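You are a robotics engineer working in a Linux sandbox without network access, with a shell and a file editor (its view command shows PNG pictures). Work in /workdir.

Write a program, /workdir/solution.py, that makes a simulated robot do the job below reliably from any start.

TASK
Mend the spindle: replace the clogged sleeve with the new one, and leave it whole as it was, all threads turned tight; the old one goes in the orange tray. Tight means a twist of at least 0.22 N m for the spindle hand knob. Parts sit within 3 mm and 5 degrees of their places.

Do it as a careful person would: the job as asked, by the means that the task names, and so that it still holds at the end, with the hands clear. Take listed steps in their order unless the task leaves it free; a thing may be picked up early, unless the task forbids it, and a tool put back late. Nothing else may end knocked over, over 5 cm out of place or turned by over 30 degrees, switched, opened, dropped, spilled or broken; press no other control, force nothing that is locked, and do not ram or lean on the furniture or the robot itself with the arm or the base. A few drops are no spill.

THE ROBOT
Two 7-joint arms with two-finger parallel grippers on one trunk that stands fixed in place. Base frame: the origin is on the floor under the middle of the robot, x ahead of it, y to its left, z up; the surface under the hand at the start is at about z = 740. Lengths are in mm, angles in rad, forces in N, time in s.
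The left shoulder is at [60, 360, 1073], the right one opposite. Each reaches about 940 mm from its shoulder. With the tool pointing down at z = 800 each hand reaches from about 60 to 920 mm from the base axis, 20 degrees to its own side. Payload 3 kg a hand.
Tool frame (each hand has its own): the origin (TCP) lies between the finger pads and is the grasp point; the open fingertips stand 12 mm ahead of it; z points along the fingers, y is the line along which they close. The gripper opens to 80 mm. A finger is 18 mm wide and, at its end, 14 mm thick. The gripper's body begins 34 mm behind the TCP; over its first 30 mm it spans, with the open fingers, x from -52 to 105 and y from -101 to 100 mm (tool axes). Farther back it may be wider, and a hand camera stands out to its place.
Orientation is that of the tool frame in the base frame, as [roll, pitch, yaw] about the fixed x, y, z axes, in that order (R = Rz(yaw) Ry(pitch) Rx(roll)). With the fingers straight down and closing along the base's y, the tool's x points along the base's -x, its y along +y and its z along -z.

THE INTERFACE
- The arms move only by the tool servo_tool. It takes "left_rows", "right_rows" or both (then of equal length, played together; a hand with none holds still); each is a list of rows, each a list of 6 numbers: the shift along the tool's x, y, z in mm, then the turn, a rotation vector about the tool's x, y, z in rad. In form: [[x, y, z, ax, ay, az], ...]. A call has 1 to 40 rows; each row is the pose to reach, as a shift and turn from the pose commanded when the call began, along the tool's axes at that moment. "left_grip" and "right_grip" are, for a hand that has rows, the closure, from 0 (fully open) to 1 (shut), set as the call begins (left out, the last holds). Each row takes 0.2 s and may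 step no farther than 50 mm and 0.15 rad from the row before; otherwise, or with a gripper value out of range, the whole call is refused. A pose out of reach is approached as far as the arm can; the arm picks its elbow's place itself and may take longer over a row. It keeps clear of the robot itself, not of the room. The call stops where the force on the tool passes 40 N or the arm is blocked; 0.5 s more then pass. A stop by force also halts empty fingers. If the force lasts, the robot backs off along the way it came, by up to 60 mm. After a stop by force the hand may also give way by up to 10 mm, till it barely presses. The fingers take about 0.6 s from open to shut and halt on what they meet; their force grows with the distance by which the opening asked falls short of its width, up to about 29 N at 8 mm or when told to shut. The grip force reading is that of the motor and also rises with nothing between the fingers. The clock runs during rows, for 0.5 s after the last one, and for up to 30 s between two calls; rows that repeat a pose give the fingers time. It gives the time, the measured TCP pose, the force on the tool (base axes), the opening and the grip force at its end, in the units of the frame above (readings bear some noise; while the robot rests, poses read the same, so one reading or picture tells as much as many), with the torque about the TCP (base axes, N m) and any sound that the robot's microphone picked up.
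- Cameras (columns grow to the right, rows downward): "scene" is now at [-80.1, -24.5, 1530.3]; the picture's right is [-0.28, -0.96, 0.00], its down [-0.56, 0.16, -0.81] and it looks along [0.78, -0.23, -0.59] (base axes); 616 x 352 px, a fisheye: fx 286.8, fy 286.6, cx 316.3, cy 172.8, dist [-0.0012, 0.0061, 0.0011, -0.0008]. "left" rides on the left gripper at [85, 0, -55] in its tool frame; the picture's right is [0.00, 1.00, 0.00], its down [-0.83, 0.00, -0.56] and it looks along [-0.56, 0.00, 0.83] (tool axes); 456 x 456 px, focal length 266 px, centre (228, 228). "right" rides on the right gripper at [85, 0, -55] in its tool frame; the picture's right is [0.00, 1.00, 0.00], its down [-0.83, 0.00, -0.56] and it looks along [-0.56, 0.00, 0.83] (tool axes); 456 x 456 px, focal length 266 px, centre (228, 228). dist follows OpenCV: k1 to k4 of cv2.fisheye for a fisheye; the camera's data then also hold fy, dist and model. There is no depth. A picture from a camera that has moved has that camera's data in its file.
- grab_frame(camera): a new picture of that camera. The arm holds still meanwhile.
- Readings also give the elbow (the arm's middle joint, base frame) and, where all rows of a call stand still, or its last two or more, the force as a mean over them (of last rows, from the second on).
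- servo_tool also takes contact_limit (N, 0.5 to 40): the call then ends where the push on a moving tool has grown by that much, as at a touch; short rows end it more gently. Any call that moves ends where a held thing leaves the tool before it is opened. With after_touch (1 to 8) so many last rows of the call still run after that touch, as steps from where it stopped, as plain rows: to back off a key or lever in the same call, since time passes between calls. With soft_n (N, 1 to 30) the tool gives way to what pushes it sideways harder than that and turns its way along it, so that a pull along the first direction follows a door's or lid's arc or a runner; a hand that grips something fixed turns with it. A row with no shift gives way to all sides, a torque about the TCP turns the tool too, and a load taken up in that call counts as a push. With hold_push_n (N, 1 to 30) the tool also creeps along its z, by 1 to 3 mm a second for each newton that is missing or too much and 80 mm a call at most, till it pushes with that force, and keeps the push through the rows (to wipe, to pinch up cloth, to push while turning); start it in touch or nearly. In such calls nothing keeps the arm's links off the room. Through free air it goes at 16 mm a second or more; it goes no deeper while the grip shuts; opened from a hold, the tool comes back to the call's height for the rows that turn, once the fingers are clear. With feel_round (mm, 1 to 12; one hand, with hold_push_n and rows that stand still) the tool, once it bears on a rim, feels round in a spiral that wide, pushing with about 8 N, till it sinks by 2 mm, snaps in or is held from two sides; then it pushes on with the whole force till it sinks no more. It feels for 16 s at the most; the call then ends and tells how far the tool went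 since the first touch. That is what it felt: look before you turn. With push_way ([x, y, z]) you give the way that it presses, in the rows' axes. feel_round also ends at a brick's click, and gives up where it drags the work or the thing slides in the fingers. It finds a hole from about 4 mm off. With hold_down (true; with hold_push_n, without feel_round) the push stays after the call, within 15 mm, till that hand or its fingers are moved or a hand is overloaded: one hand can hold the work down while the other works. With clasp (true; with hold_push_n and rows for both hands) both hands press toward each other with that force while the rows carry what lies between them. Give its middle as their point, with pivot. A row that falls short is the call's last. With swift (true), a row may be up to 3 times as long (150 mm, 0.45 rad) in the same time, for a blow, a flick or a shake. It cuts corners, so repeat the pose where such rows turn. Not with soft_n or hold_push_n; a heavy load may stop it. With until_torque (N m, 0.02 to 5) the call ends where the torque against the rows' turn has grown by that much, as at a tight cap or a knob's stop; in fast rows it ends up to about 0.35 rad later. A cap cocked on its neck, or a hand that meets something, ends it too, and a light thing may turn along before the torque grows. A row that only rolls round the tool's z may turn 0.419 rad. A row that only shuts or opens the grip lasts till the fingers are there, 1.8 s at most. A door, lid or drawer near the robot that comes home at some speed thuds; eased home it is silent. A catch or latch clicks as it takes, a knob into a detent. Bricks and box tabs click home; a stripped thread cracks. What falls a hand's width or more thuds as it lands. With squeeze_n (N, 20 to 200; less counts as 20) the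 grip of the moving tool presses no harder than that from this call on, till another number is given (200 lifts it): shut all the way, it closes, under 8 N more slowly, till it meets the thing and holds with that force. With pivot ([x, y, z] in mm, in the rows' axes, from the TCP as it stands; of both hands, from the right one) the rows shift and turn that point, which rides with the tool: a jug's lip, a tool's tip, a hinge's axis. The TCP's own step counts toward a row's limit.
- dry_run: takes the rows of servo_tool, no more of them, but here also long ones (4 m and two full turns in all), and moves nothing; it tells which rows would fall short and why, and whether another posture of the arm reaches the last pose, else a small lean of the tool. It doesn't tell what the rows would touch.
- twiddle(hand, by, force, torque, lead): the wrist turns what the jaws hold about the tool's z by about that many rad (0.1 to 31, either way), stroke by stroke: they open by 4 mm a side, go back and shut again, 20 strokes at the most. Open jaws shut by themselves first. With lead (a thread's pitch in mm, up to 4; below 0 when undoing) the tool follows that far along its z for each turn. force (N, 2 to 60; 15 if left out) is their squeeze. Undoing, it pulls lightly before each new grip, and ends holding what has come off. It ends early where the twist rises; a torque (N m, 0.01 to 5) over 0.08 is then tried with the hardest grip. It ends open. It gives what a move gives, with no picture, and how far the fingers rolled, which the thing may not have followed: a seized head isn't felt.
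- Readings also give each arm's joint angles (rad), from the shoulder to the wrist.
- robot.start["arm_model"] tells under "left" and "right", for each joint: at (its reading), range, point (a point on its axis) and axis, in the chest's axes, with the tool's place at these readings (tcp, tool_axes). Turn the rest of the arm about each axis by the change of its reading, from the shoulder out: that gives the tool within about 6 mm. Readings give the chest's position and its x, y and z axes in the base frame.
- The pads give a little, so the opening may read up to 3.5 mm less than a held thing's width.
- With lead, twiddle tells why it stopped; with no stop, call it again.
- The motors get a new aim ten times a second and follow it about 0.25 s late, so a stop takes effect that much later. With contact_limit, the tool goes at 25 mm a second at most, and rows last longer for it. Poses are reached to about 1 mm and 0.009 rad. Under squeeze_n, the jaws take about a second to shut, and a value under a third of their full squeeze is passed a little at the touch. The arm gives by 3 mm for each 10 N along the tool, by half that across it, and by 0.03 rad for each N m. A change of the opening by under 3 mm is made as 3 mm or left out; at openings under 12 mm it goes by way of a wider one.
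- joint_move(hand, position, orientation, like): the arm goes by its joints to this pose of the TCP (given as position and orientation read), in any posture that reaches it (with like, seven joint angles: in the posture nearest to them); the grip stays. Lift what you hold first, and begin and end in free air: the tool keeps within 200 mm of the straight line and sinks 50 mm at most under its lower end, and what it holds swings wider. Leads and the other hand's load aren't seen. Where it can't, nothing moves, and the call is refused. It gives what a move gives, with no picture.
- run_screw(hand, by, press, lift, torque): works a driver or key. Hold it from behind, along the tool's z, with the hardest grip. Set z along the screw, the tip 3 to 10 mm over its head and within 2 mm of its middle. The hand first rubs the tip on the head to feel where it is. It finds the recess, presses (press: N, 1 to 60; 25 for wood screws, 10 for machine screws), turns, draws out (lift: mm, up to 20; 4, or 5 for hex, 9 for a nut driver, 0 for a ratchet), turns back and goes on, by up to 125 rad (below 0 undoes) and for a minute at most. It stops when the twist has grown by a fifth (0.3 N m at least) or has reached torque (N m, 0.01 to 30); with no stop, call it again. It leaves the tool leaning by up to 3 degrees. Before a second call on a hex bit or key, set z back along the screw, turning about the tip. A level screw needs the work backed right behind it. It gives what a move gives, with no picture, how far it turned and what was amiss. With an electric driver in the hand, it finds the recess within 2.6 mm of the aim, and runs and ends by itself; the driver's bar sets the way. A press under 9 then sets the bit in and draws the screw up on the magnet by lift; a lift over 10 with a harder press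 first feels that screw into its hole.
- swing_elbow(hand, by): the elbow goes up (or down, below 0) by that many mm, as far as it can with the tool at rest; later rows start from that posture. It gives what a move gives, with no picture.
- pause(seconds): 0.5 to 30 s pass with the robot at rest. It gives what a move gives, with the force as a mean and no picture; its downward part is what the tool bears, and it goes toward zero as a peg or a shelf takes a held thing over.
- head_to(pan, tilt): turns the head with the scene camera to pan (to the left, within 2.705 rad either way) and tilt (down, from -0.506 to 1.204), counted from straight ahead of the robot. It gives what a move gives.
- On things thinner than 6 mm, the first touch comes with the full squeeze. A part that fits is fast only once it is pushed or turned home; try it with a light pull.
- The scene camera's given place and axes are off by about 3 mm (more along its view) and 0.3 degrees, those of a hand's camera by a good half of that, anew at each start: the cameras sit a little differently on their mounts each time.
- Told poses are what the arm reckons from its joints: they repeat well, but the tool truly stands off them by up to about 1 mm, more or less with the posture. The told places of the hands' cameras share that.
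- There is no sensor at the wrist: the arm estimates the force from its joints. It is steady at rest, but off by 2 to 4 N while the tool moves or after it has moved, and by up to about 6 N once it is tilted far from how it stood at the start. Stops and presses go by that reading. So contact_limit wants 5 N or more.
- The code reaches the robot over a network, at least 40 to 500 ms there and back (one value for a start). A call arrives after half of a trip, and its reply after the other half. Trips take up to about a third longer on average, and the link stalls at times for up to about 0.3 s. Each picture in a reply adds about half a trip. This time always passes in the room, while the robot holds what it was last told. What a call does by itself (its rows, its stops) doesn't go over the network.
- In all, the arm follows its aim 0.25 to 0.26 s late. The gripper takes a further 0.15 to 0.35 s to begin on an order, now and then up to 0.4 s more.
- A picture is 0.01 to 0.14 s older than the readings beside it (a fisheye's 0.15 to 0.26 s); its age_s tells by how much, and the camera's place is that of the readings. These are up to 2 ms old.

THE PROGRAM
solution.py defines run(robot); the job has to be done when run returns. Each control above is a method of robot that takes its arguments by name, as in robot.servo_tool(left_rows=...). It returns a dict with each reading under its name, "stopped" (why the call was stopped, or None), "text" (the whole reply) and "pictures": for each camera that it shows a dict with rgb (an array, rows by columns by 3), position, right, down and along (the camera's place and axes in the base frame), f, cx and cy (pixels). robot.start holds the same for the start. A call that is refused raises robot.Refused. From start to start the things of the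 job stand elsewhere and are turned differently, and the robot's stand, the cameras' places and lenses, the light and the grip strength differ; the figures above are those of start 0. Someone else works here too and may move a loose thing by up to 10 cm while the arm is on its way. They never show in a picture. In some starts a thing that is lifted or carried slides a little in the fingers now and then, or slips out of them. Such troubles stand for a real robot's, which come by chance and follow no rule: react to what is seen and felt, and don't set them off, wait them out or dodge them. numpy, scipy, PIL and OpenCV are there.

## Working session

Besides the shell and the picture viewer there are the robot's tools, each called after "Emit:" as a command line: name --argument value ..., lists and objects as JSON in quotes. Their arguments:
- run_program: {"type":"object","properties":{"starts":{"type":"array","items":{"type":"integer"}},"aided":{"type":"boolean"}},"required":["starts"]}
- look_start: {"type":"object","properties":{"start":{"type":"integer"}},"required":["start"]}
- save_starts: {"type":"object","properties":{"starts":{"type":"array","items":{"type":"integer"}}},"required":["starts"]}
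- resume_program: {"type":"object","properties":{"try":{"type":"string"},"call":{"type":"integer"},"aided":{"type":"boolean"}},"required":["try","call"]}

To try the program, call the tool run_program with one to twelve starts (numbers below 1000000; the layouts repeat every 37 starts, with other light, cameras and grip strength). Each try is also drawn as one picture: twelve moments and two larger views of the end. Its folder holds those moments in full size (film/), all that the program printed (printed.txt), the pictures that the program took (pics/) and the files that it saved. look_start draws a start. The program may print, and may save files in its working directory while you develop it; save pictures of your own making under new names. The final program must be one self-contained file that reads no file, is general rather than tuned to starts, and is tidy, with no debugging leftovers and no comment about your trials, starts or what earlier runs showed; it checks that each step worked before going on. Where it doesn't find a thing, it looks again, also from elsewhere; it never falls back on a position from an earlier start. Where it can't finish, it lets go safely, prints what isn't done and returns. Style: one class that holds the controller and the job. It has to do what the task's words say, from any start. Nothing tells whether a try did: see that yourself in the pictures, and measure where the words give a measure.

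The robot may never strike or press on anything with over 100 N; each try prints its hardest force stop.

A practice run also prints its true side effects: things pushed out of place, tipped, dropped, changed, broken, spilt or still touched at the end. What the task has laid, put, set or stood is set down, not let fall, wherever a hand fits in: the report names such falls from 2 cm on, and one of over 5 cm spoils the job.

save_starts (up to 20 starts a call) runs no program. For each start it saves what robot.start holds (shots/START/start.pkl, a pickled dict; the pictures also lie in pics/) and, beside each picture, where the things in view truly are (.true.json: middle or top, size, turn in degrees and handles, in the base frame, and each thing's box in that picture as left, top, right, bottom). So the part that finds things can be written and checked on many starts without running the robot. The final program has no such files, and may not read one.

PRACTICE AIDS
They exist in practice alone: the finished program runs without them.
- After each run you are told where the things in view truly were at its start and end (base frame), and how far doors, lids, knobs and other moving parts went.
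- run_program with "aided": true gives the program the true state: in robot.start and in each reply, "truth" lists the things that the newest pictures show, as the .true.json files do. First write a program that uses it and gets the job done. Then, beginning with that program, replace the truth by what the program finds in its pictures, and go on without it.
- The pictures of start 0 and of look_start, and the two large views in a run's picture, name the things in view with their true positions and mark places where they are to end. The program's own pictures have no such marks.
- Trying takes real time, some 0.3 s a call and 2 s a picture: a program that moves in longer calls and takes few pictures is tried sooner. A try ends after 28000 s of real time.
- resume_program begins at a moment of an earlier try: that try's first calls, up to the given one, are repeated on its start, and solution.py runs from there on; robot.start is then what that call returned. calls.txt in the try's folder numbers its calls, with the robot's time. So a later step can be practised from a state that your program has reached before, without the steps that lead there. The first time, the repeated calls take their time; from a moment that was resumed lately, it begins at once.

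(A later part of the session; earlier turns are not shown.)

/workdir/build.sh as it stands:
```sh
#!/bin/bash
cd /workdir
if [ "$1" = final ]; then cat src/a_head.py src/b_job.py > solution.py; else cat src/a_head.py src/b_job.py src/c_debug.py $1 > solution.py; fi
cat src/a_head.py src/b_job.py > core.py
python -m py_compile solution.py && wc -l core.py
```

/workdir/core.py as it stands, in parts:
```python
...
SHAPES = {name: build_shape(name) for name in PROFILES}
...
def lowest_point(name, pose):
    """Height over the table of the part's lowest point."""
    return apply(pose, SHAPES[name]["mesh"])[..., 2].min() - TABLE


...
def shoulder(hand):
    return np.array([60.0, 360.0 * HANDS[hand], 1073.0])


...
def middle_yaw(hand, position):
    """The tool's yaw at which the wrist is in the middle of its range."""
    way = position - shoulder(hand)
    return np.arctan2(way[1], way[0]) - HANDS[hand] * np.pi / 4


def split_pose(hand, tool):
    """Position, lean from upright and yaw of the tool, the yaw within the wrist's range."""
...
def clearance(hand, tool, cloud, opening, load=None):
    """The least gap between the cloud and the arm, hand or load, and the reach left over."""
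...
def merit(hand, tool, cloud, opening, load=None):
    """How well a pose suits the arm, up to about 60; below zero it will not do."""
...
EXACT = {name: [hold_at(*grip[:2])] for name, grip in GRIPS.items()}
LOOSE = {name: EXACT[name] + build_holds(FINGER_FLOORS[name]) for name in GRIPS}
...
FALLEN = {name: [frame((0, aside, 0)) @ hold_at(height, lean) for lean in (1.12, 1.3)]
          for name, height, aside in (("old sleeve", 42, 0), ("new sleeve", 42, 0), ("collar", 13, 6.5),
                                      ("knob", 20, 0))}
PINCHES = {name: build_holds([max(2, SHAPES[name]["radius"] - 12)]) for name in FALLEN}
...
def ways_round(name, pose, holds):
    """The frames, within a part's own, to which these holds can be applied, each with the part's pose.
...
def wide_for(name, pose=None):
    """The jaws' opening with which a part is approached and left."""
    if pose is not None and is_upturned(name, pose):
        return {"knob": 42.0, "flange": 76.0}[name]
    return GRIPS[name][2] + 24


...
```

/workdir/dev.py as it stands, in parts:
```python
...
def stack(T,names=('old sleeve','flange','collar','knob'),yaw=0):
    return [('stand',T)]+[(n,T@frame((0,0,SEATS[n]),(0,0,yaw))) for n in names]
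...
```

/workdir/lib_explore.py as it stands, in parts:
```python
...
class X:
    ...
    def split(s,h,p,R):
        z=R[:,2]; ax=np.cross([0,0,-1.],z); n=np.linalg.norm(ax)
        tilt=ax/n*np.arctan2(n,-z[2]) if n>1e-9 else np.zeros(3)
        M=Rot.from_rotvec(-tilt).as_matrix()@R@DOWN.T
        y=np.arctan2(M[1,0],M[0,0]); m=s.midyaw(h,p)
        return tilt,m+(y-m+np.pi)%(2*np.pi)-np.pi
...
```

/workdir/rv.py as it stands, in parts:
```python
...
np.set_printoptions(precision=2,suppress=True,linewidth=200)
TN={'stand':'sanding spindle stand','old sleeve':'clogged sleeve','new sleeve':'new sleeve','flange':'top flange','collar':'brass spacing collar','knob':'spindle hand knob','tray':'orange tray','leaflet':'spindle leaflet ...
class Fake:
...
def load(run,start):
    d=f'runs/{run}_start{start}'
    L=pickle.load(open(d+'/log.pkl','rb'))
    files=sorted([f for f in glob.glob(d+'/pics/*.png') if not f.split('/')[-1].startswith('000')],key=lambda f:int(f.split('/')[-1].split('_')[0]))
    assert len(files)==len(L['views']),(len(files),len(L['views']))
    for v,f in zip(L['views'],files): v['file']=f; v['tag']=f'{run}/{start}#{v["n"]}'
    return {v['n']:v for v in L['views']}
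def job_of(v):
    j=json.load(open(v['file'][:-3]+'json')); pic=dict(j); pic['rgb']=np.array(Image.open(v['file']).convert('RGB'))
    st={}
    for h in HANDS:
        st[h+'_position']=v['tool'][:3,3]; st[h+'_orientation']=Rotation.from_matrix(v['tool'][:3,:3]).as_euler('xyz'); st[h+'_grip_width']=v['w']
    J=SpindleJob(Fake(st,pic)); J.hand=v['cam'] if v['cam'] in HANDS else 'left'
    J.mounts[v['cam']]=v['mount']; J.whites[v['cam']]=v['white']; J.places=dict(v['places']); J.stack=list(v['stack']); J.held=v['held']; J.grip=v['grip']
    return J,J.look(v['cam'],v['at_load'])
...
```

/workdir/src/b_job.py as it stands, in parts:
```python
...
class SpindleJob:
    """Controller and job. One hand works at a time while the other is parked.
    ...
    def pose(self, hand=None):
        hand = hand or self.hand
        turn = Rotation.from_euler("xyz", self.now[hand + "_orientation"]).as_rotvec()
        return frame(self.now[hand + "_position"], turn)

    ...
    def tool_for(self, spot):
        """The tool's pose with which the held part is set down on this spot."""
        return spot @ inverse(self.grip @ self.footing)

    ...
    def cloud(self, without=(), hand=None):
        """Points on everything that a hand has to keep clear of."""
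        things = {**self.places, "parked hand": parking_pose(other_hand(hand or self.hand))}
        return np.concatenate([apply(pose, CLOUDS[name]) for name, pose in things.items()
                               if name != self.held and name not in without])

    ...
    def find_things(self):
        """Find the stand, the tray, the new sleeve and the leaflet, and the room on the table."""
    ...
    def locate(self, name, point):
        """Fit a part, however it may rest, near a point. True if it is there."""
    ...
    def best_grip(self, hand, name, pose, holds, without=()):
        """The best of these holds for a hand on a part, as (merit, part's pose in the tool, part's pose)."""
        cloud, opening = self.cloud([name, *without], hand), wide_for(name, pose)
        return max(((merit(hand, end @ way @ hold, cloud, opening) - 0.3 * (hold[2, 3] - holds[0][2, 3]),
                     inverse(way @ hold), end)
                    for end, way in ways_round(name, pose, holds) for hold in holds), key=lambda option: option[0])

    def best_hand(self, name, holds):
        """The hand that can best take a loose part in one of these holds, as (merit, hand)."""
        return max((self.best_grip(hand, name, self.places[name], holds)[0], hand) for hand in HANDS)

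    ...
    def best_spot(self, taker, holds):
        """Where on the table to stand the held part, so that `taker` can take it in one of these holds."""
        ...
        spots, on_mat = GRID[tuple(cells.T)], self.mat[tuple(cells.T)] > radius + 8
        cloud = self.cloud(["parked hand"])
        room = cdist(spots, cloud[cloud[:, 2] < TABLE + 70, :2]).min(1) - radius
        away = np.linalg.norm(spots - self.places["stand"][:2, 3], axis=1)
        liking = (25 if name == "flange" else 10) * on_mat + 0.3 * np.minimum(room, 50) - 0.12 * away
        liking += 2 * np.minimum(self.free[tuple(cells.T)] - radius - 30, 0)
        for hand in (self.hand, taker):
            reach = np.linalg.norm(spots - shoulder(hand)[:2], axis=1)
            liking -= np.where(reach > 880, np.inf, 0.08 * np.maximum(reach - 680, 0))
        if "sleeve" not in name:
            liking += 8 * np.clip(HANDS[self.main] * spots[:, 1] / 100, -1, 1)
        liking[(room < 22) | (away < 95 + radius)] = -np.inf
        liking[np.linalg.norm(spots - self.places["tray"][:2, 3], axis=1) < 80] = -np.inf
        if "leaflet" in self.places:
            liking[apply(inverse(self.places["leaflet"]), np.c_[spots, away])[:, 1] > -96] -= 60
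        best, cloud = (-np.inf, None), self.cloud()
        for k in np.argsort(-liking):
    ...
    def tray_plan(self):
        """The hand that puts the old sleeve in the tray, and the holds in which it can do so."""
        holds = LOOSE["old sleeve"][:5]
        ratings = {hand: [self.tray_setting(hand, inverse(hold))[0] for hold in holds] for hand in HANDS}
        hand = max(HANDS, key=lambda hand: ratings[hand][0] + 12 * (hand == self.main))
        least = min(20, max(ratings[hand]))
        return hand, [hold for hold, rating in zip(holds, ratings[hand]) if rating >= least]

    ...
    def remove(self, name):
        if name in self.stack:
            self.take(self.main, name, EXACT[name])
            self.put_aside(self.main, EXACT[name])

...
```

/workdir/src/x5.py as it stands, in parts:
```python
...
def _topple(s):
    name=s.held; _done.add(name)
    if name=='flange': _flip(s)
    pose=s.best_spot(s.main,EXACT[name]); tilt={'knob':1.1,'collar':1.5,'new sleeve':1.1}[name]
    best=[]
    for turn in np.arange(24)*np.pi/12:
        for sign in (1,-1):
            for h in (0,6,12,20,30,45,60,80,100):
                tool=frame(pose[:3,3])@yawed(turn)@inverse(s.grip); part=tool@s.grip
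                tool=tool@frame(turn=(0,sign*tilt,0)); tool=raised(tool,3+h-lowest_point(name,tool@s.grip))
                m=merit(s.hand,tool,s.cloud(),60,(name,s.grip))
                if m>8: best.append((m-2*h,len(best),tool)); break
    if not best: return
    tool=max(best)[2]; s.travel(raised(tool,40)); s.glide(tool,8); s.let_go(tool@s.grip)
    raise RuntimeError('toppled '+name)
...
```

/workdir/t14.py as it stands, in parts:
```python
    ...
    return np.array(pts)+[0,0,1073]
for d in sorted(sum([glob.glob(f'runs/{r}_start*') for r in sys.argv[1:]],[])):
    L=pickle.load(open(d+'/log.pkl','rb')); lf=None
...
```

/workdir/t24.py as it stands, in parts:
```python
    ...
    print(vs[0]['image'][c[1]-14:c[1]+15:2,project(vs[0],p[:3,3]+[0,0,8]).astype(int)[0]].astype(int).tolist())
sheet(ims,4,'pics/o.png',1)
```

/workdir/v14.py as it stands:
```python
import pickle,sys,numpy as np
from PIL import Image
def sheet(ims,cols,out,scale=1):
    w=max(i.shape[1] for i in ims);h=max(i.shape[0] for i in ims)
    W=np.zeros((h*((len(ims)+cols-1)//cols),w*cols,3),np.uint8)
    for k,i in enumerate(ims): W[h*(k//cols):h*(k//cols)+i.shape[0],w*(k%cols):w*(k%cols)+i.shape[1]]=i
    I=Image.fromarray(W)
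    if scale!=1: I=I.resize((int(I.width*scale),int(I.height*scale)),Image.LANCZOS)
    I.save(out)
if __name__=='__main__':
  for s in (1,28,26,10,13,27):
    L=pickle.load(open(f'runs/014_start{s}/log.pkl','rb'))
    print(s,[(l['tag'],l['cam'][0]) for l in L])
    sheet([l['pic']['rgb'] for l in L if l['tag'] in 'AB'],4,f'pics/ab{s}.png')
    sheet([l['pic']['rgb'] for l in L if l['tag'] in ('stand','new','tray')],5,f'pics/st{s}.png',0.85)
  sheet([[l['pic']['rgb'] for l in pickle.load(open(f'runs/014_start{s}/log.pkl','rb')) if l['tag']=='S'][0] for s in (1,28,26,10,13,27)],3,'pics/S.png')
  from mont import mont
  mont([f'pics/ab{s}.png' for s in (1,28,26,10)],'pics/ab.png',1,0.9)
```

```bash
cd /workdir && cat > t26.py <<'E'
from rv import *
V=load('026',120); v=V[max(V)]; J,_=job_of(v); print(v['truth'].get('spindle hand knob'))
ks=sorted(V)[-2:]; vs=[job_of(V[n])[1] for n in ks]; J.views_of=lambda p:vs; J.main='right'
print(J.locate('knob',np.array([890,-110.]))); pose=J.places['knob']; print(pose, lowest_point('knob',pose))
hand='right'; cloud=J.cloud(['knob'],hand)
for hold in PINCHES['knob']:
    R=[]
    for end,way in ways_round('knob',pose,PINCHES['knob']):
        t=end@way@hold; g,s=clearance(hand,t,cloud,61); p=split_pose(hand,t); R.append((round(merit(hand,t,cloud,61)),round(g),round(s),round(p[5]-middle_yaw(hand,p[:3]),1)))
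    print(hold[:3,3],hold[:3,2],[(int(a),int(b),int(c),float(d)) for a,b,c,d in sorted(R,key=lambda r:-r[2])[:7]])
print(middle_yaw('right',pose[:3,3]))
E
python t26.py
```

```text
{'name': 'spindle hand knob', 'centre': [890.0, -110.0, 756.0], 'size': [37.0, 43.0, 27.0], 'yaw': 64.0, 'tilt': 57, 'foot_top_z': [725.0, 787.0]}
True
[[  -0.39   -0.69   -0.61  897.59]
 [   0.38   -0.72    0.57 -117.95]
 [  -0.84   -0.01    0.55  748.79]
 [   0.      0.      0.      1.  ]] 0.013136194732169315
[ 0.   0.  19.9] [ 0.  0. -1.] [(-77, -50, -67, -1.8), (-77, -50, -67, -1.5), (-77, -50, -67, -1.1), (-77, -50, -67, -0.8), (-77, -50, -67, -0.4), (-77, -50, -67, -0.1), (-77, -50, -67, 0.3)]
[ 0.    0.   22.32] [-0.   -0.3  -0.96] [(-74, -64, -15, 2.4), (-75, -65, -18, 2.0), (-73, -63, -18, 2.7), (-76, -66, -27, 1.7), (-68, -58, -27, 3.1), (-72, -62, -41, 1.3), (-63, -53, -41, -2.9)]
[ 0.    0.   22.32] [ 0.    0.3  -0.96] [(-74, -64, -15, -0.8), (-75, -65, -18, -1.1), (-73, -63, -18, -0.4), (-76, -66, -27, -1.5), (-68, -58, -27, -0.1), (-72, -62, -41, -1.8), (-63, -53, -41, 0.3)]
[ 0.    0.   23.36] [-0.   -0.52 -0.85] [(-34, -24, 13, 2.4), (-43, -33, 9, 2.0), (-41, -31, 9, 2.7), (-76, -66, -4, 1.7), (-74, -64, -4, 3.1), (-79, -69, -27, 1.3), (-66, -56, -28, -2.9)]
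[ 0.    0.   23.43] [-0.   -0.72 -0.7 ] [(-35, -25, 24, 2.4), (-33, -23, 22, 2.0), (-30, -20, 22, 2.7), (-51, -41, 9, 1.7), (-46, -36, 9, 3.1), (-68, -58, -20, 1.3), (-66, -56, -20, -2.9)]
[ 0.   0.  22.8] [-0.   -0.84 -0.54] [(-39, -29, 23, 2.0), (-39, -29, 23, 2.7), (-64, -54, 19, 2.4), (-49, -39, 14, 1.7), (-43, -33, 13, 3.1), (-60, -50, -19, 1.3), (-59, -49, -20, -2.9)]
1.0667216852612114
```

```bash
cd /workdir && cat > t8.py <<'E'
from rv import *
import time,sys
ims=[]; seen=set()
for d in sorted(sum([glob.glob(f'runs/{r}_start*') for r in sys.argv[1:]],[]),key=lambda d:int(d.split('start')[1])%37):
    s=int(d.split('start')[1])
    if s%37 in seen: continue
    V=load(d[5:8],s); ks=sorted(V)
    if len(ks)<40: continue
    seen.add(s%37)
    vs=[job_of(V[k])[1] for k in ks[:5]]; J=job_of(V[ks[0]])[0]; J.survey=lambda st:vs; J.places={}; J.stack=["old sleeve","flange","collar","knob"]
    t0=time.time(); J.find_things(); stand=J.places['stand']
    first=next(v for v in V.values() if v['held']=='knob'); J.hand=J.main=first['cam']; J.places['new sleeve']=first['places']['new sleeve']
    out='%2d %s st%s'%(s%37,J.main[0],stand[:2,3].astype(int))
    im=np.dstack([(J.free>0)*150,(J.free>0)*150+(J.mat>0)*80,(J.free>0)*150]).astype(np.uint8); im=cv2.resize(im,None,fx=2,fy=2,interpolation=0)
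    def dot(p,c,r): cv2.circle(im,(int((p[1]+700)/2.5),int((p[0]-200)/2.5)),r,c,-1)
    for p in J.cloud(): dot(p,(0,0,255),0)
    try:
      for n in('knob','collar','flange','old sleeve'):
        m,g,_=J.best_grip(J.main,n,J.places[n],EXACT[n],['stand',*J.stack]); J.stack.remove(n); J.held=n; J.grip=g
        tk,holds=(J.main,EXACT[n]) if n!='old sleeve' else J.tray_plan()
        if n=='old sleeve' and tk==J.main: J.places.pop(n); continue
        P=J.best_spot(tk,holds); J.places[n]=P; out+=' | %s %2.0f>%2.0f r%.0f'%(n[:3],m,merit(J.main,J.tool_for(P),J.cloud([n]),wide_for(n)),np.linalg.norm(P[:2,3]-shoulder(J.main)[:2])); dot(P[:2,3],{'k':(0,0,0),'c':(255,255,0),'f':(255,255,255),'o':(255,128,0)}[n[0]],int(SHAPES[n]['radius']/2.5))
      J.places.pop('old sleeve',0); n='new sleeve'; J.held=None
      dd=J.best_grip(J.main,n,J.places[n],EXACT[n])[0]; m,h=J.best_hand(n,LOOSE[n])
      out+=' | new %2.0f %s%2.0f'%(dd,h[0],m)
      if not dd>np.clip(m-10,0,25):
        J.hand=h; J.held=n; J.grip=J.best_grip(h,n,J.places[n],LOOSE[n])[1]; P=J.best_spot(J.main,EXACT[n]); out+=' relay %2.0f,%2.0f'%(merit(h,J.tool_for(P),J.cloud([n]),74),J.best_grip(J.main,n,P,EXACT[n])[0]); dot(P[:2,3],(255,0,0),10)
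    except RuntimeError as e: out+=' !'+str(e)
    print(out,'%.0fs'%(time.time()-t0)); cv2.putText(im,str(s%37),(65,20),0,.7,(255,0,255),2); ims.append(im[:330,60:500])
sheet(ims,6,'pics/o.png',0.62)
E
python t8.py 020 023 026
```

```text
 0 l st[760 165] | kno 64>62 r680 | col 64>49 r594 | fla 64>32 r604 | new -10 r67 relay 64,56 3s
 1 r st[800 -50] | kno 50>39 r712 | col 50>59 r681 | fla 50>60 r593 | old 20>23 r760 | new 62 r65 4s
 2 r st[590 -50] | kno 64>63 r483 | col 64>58 r428 | fla 64>60 r524 | new -42 l67 relay 62,62 3s
 3 r st[755 -25] | kno 59>59 r622 | col 60>60 r537 | fla 60>57 r669 | new -118 l67 relay 58,60 2s
 4 l st[470  85] | kno 64>63 r375 | col 64>58 r623 | fla 64>54 r622 | new 61 l67 2s
 5 r st[ 745 -110] | kno 64>57 r713 | col 64>38 r633 | fla 64>60 r762 | old 61>51 r641 | new 63 r67 4s
 6 l st[735   5] | kno 61>44 r632 | col 62>36 r708 | fla 62>61 r581 | new -52 r69 relay 37,36 6s
 7 l st[750 105] | kno 64>56 r643 | col 64>48 r750 | fla 64>36 r673 | new 59 r67 4s
 8 l st[705  75] | kno 64>44 r607 | col 64>36 r689 | fla 64>39 r776 | new -10 r68 relay 36,29 5s
 9 r st[700 -60] | kno 64>53 r772 | col 64>42 r607 | fla 64>48 r738 | old 61>32 r827 | new 63 r67 4s
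10 r st[465 -10] | kno 64>59 r443 | col 64>60 r577 | fla 64>60 r368 | new -38 l67 relay 64,62 2s
11 r st[ 740 -110] | kno 64>57 r713 | col 64>60 r742 | fla 64>58 r673 | old 61>56 r644 | new 62 r69 4s
12 r st[710 -95] | kno 64>61 r745 | col 64>51 r724 | fla 64>23 r663 | old 61>41 r820 | new 62 r66 6s
13 r st[645 -20] | kno 64>57 r721 | col 64>31 r643 | fla 64>62 r680 | old 62>34 r807 | new 62 r68 5s
14 l st[715 170] | kno 64>61 r658 | col 64>53 r559 | fla 64>47 r747 | new 59 r66 4s
15 l st[650 110] | kno 64>63 r505 | col 64>59 r462 | fla 64>60 r542 | old 62>61 r644 | new 60 l66 2s
16 l st[535  65] | kno 64>63 r421 | col 64>61 r375 | fla 64>60 r481 | old 62>61 r629 | new 61 l67 2s
17 l st[740  80] | kno 64>43 r602 | col 64>52 r710 | fla 64>52 r752 | new -10 r67 relay 40,40 4s
18 r st[575 -30] | kno 64>59 r478 | col 64>62 r389 | fla 64>59 r531 | new -24 l68 relay 64,62 2s
19 l st[775  50] | kno 58>44 r668 | col 58>30 r669 | fla 58>34 r732 | new -10 r68 relay 44,40 4s
20 r st[545 -15] | kno 64>60 r452 | col 64>56 r632 | fla 64>58 r474 | new -28 l67 relay 64,62 2s
21 l st[770  70] | kno 60>60 r639 | col 61>60 r683 | fla 61>40 r677 | new 52 r66 2s
26 l st[810 115] | kno 55>44 r694 | col 55>59 r613 | fla 55>41 r622 | new -38 r66 relay 52,50 7s
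27 r st[605 -35] | kno 64>61 r502 | col 64>62 r412 | fla 64>59 r552 | new -103 l67 relay 63,61 3s
29 l st[610  80] | kno 64>63 r485 | col 64>59 r519 | fla 64>56 r431 | new 60 l67 2s
30 r st[615 -70] | kno 64>63 r489 | col 64>58 r425 | fla 64>60 r532 | new 52 l68 2s
31 l st[755  70] | kno 63>58 r590 | col 63>29 r646 | fla 63>61 r628 | new -54 r68 relay 50,36 5s
32 l st[755  65] | kno 63>57 r683 | col 63>44 r636 | fla 63>40 r679 | new -10 r68 relay 62,49 4s
33 r st[765 -15] | kno 56>63 r650 | col 57>57 r679 | fla 57>53 r767 | old 60>51 r663 | new 63 r67 3s
34 r st[685 -45] | kno 64>60 r703 | col 64>37 r623 | fla 64>53 r761 | old 59>32 r678 | new 62 r69 4s
35 l st[695  60] | kno 64>47 r606 | col 64>39 r614 | fla 64>36 r691 | new 23 r68 relay 57,56 4s
36 l st[630  75] | kno 64>63 r502 | col 64>58 r416 | fla 64>60 r546 | old 62>61 r661 | new 61 l68 2s
```

View /workdir/pics/o.png

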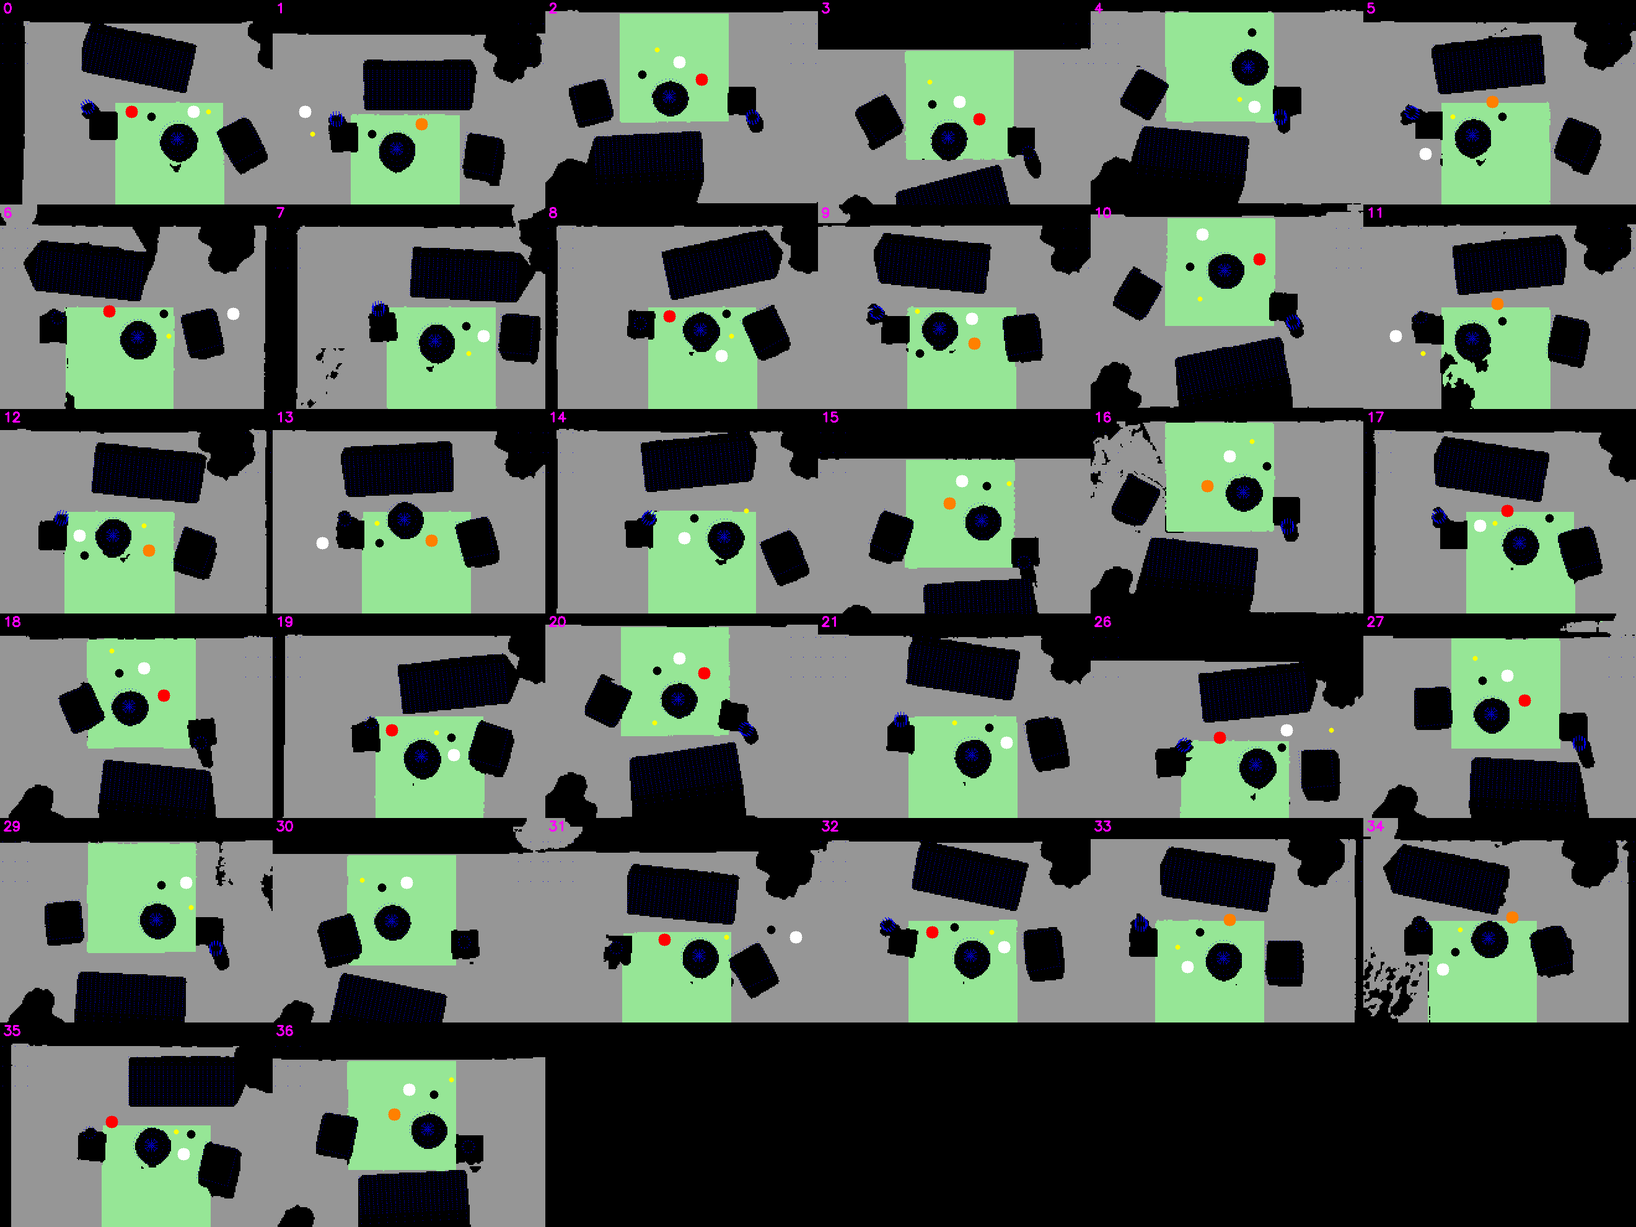

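```bash
cd /workdir && sed -i 's/0.08 \* np.maximum(reach - 680, 0)/0.15 * np.maximum(reach - 690, 0)/' src/b_job.py && python t8.py 020 023 026 | cut -c1-135 | grep -E "^( 9|12|13|11| 5|34| 1|26)"; sed -e "s/    if name=='flange': _flip(s)/    if name in ('flange','collar'): return/" src/x5.py > src/x6.py; cat >> src/x6.py <<'E'
_bh=SpindleJob.best_hand; _forced=set()
def _b(s,name,holds):
    r=_bh(s,name,holds)
    if holds is FALLEN.get(name) and name not in _forced: _forced.add(name); return (0,r[1])
    return r
SpindleJob.best_hand=_b
E
./build.sh src/x6.py
```

```text
 1 r st[800 -50] | kno 50>39 r712 | col 50>59 r681 | fla 50>60 r593 | old 20>23 r760 | new 62 r65 4s
 5 r st[ 745 -110] | kno 64>57 r713 | col 64>38 r633 | fla 64>60 r762 | old 61>51 r641 | new 63 r67 4s
 9 r st[700 -60] | kno 64>53 r772 | col 64>42 r607 | fla 64>48 r738 | old 61>32 r827 | new 63 r67 4s
11 r st[ 740 -110] | kno 64>57 r713 | col 64>60 r742 | fla 64>58 r673 | old 61>56 r644 | new 62 r69 4s
12 r st[710 -95] | kno 64>61 r745 | col 64>51 r724 | fla 64>23 r663 | old 61>41 r820 | new 62 r66 6s
13 r st[645 -20] | kno 64>57 r721 | col 64>31 r643 | fla 64>62 r680 | old 62>34 r807 | new 62 r68 5s
26 l st[810 115] | kno 55>44 r694 | col 55>59 r613 | fla 55>41 r622 | new -38 r66 relay 52,50 6s
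34 r st[685 -45] | kno 64>60 r703 | col 64>37 r623 | fla 64>53 r761 | old 59>32 r678 | new 62 r69 4s
1698 core.py
```

Emit:
run_program --starts '[73,133,134,135]' --aided true

```text
start 73: the program ran to its end; ended at 770 s after 544 calls; force stops 0; side effects: none; picture: runs/028_start73/film.png
truly, at the start (base frame, mm): sanding spindle stand middle [630.0, 76.0, 800.0], turned -89.0 degrees; new sleeve middle [700.0, 240.0, 778.0], turned -90.0 degrees; top flange middle [630.0, 76.0, 827.0], turned -89.0 degrees; brass spacing collar middle [630.0, 76.0, 842.0], turned -89.0 degrees; spindle hand knob middle [630.0, 76.0, 863.0], turned -89.0 degrees; clogged sleeve middle [630.0, 76.0, 791.0], turned -89.0 degrees; scrap tray top [645.0, -289.0, 744.0], turned -101.0 degrees; sleeve board middle [700.0, 240.0, 745.0], turned -90.0 degrees; orange tray middle [645.0, -289.0, 757.0], turned -101.0 degrees
truly, at the end (base frame, mm): sanding spindle stand middle [629.0, 76.0, 800.0], turned -90.0 degrees; new sleeve middle [629.0, 75.0, 791.0], turned 175.0 degrees; top flange middle [630.0, 76.0, 827.0], turned -107.0 degrees; brass spacing collar middle [630.0, 76.0, 842.0], turned -106.0 degrees; spindle hand knob middle [629.0, 76.0, 863.0], turned 82.0 degrees; clogged sleeve middle [650.0, -289.0, 771.0], turned -130.0 degrees; scrap tray top [645.0, -289.0, 744.0], turned -101.0 degrees
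Trouble: toppled knob.
Trouble: toppled new sleeve.
The new sleeve is on, the knob is tight and the old sleeve is in the tray.
cpu 37

start 133: the program ran to its end; ended at 778 s after 505 calls; force stops 0; side effects: none; picture: runs/028_start133/film.png
truly, at the start (base frame, mm): sanding spindle stand middle [658.0, 108.0, 800.0], turned -134.0 degrees; new sleeve middle [724.0, 330.0, 773.0], turned 63.0 degrees; top flange middle [658.0, 108.0, 827.0], turned -134.0 degrees; brass spacing collar middle [658.0, 108.0, 842.0], turned -134.0 degrees; spindle hand knob middle [658.0, 108.0, 863.0], turned -134.0 degrees; clogged sleeve middle [658.0, 108.0, 791.0], turned -134.0 degrees; scrap tray top [659.0, -305.0, 744.0], turned -110.0 degrees; sleeve board middle [650.0, 290.0, 745.0], turned -90.0 degrees; orange tray middle [659.0, -305.0, 757.0], turned -110.0 degrees
truly, at the end (base frame, mm): sanding spindle stand middle [657.0, 108.0, 800.0], turned -135.0 degrees; new sleeve middle [657.0, 109.0, 791.0], turned 26.0 degrees; top flange middle [658.0, 109.0, 827.0], turned -134.0 degrees; brass spacing collar middle [657.0, 108.0, 842.0], turned -137.0 degrees; spindle hand knob middle [657.0, 108.0, 863.0], turned -97.0 degrees; clogged sleeve middle [662.0, -307.0, 771.0], turned 131.0 degrees; scrap tray top [659.0, -305.0, 744.0], turned -110.0 degrees
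Trouble: toppled knob.
Trouble: toppled new sleeve.
The new sleeve is on, the knob is tight and the old sleeve is in the tray.
cpu 31

start 134: the program ran to its end; ended at 1036 s after 646 calls; force stops 0; side effects: none; picture: runs/028_start134/film.png
truly, at the start (base frame, mm): sanding spindle stand middle [731.0, 44.0, 800.0], turned 168.0 degrees; new sleeve middle [677.0, -208.0, 778.0], turned 90.0 degrees; top flange middle [731.0, 44.0, 827.0], turned 168.0 degrees; brass spacing collar middle [731.0, 44.0, 842.0], turned 168.0 degrees; spindle hand knob middle [731.0, 44.0, 863.0], turned 168.0 degrees; clogged sleeve middle [731.0, 44.0, 791.0], turned 168.0 degrees; scrap tray top [700.0, 341.0, 744.0], turned 105.0 degrees; spindle leaflet middle [467.0, 16.0, 873.0], turned 98.0 degrees; sleeve board middle [677.0, -208.0, 745.0], turned 90.0 degrees; orange tray middle [700.0, 341.0, 757.0], turned 105.0 degrees; blue cloth middle [377.0, 458.0, 759.0], its own corners [[423.0, 411.0, 741.0], [466.0, 482.0, 759.0], [284.0, 501.0, 741.0], [287.0, 357.0, 741.0]], 27% lying open
truly, at the end (base frame, mm): sanding spindle stand middle [728.0, 43.0, 800.0], turned 165.0 degrees; new sleeve middle [728.0, 43.0, 791.0], turned 162.0 degrees; top flange middle [727.0, 43.0, 827.0], turned 176.0 degrees; spindle hand knob middle [728.0, 43.0, 863.0], turned -93.0 degrees; clogged sleeve middle [701.0, 345.0, 771.0], turned 41.0 degrees; scrap tray top [700.0, 341.0, 744.0], turned 105.0 degrees; blue cloth middle [377.0, 458.0, 759.0], its own corners [[423.0, 411.0, 741.0], [466.0, 482.0, 759.0], [284.0, 501.0, 741.0], [287.0, 357.0, 741.0]], 27% lying open
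Trouble: toppled knob.
Trouble: the collar left the fingers.
Trouble: toppled new sleeve.
Trouble: the arm fell short.
Trouble: the new sleeve is not where it was.
The new sleeve is on, the knob is tight and the old sleeve is in the tray.
cpu 50

start 135: the program ran to its end; ended at 714 s after 490 calls; force stops 0; side effects: none; picture: runs/028_start135/film.png
truly, at the start (base frame, mm): sanding spindle stand middle [643.0, 12.0, 800.0], turned -26.0 degrees; new sleeve middle [759.0, 267.0, 773.0], turned 26.0 degrees; top flange middle [643.0, 12.0, 827.0], turned -26.0 degrees; brass spacing collar middle [643.0, 12.0, 842.0], turned -26.0 degrees; spindle hand knob middle [643.0, 12.0, 863.0], turned -26.0 degrees; clogged sleeve middle [643.0, 12.0, 791.0], turned -26.0 degrees; scrap tray top [625.0, -243.0, 744.0], turned -102.0 degrees; orange tray middle [625.0, -243.0, 757.0], turned -102.0 degrees; sleeve board middle [700.0, 340.0, 745.0], turned -90.0 degrees
truly, at the end (base frame, mm): sanding spindle stand middle [643.0, 12.0, 800.0], turned -27.0 degrees; new sleeve middle [642.0, 12.0, 791.0], turned 32.0 degrees; top flange middle [643.0, 12.0, 827.0], turned -31.0 degrees; brass spacing collar middle [642.0, 12.0, 842.0], turned 13.0 degrees; spindle hand knob middle [643.0, 12.0, 863.0], turned 22.0 degrees; clogged sleeve middle [629.0, -245.0, 771.0], turned -135.0 degrees; scrap tray top [625.0, -243.0, 744.0], turned -102.0 degrees
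Trouble: toppled knob.
Trouble: toppled new sleeve.
The new sleeve is on, the knob is tight and the old sleeve is in the tray.
cpu 29
```

```bash
cd /workdir; for s in 73 134; do echo == $s; grep -E "^ *(> (locate|take|hand_over|put_aside)|< locate|! (sight|topp|travel))" runs/028_start$s/log.txt | sed -e 's/^ *//' | cut -c1-56 | tr '\n' '|' | sed 's/|> take/\n> take/g' | tail -n +5; echo; done; grep -n -B12 "! travel RuntimeError('the arm fell" runs/028_start134/log.txt | sed -e 's/^[0-9]*. *//' -e 's/stand e[^;]*;//' | cut -c1-330; grep -c leant runs/02[4-8]*/log.txt | grep -v ":0"
```

```text
== 73
> take left old sleeve [1 holds] |> put_aside right [5 holds] 
> take right old sleeve [5 holds] 
> take left new sleeve [1 holds] |> locate new sleeve [624.55 -65.5  778.02] |< locate True
> take right new sleeve [6 holds] |> put_aside left [1 holds] |> locate new sleeve [ 520.   -130.    765.38] |< locate True
> take right new sleeve [2 holds] |> put_aside left [1 holds] |> locate new sleeve [410.    0.  767.5] |< locate True
> take left new sleeve [1 holds] 
> take left flange [1 holds] 
> take left collar [1 holds] 
> take left knob [6 holds] |> put_aside left [1 holds] |> locate knob [490.   140.   755.84] |< locate True
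> take left knob [2 holds] |> put_aside left [1 holds] |> locate knob [490.   100.   752.65] |< locate True
> take left knob [1 holds] |> locate old sleeve [ 650.16 -290.32  771.48] |< locate True|
== 134
> take left flange [1 holds] |> put_aside left [1 holds] 
> take left old sleeve [1 holds] 
> take right new sleeve [13 holds] |> locate new sleeve [649.54 -82.6  778.02] |< locate True
> take right new sleeve [6 holds] |> put_aside left [1 holds] |> locate new sleeve [720.  -90.  765.5] |< locate True
> take right new sleeve [2 holds] |> put_aside left [1 holds] |! travel RuntimeError('the arm fell short')|> put_aside right [13 holds] |> locate new sleeve [ 700.  -320.   767.5] |< locate True|> locate new sleeve [ 696.62 -314.79  767.5 ] |< locate True
> take right new sleeve [13 holds] |> put_aside left [1 holds] 
> take left new sleeve [1 holds] |! sight_part RuntimeError('the new sleeve is not where i|> locate new sleeve [660.4 -90.3 767.5] |< locate False|> locate new sleeve [705. -90. 740.] |< locate True
> take right new sleeve [13 holds] |> put_aside left [1 holds] 
> take left new sleeve [1 holds] 
> take left flange [1 holds] 
> take left collar [1 holds] 
> take left knob [6 holds] |> hand_over |> put_aside left [1 holds] 
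> take left knob [1 holds] |> locate old sleeve [700.89 344.7  771.85] |< locate True|
#306 look right   new sleeve e[-2.   2.1  0.3] tilt90 yaw-150.0; knob e[ 0.1 -0.6  0.4] tilt180 yaw-122.0;
> sight_load view 
fit ['new sleeve'] q 0.76 [-0.05  0.08  0.43  0.    0.    0.  ] 
< sight_load (0.90,T[-40.4   1.4  10.7][ 0.96 -0.   -0.27])
< check_load False
> best_spot left [1 holds] 
< best_spot T[ 340. -270.  740.][0. 0. 1.]
> travel T[ 345.6 -268.7  818.4][ 0.78  0.   -0.62] 
#307 t497 r 13r  [721.1, -99.7, 1093.1] tw 0.94 F [-0.7, -1.8, -1.0] Tz -0.03 w 49.1 15.3  
#308 t501 r 17r  [384.3, -250.9, 1092.8] tw 1.93 F [-0.4, 0.0, -0.5] Tz -0.04 w 49.1 14.9  right hand out of reach, approached as far as the arm can: row 16 (row 16: joint 4 at its end (1 is at the shoulder); short by 18.0 mm and 0.07 rad)
#309 t502 r swing_elbow {'hand': 'right', 'by': 180.24126614425882} [384.3, -251.1, 1092.9] tw 1.93 F [0.1, -0.2, -0.3] Tz 0.0 w 49.1 15.2  right hand out of reach, approached as far as the arm can: row 1
#310 t503 r 12r  [384.4, -250.8, 1088.4] tw 1.92 F [0.8, 0.1, -0.5] Tz 0.01 w 49.1 13.8  right hand out of reach, approached as far as the arm can: row 1 (row 1: joint 2, 4 at its end (1 is at the shoulder); short by 18.0 mm and 0.017 rad)
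! travel RuntimeError('the arm fell short')
```

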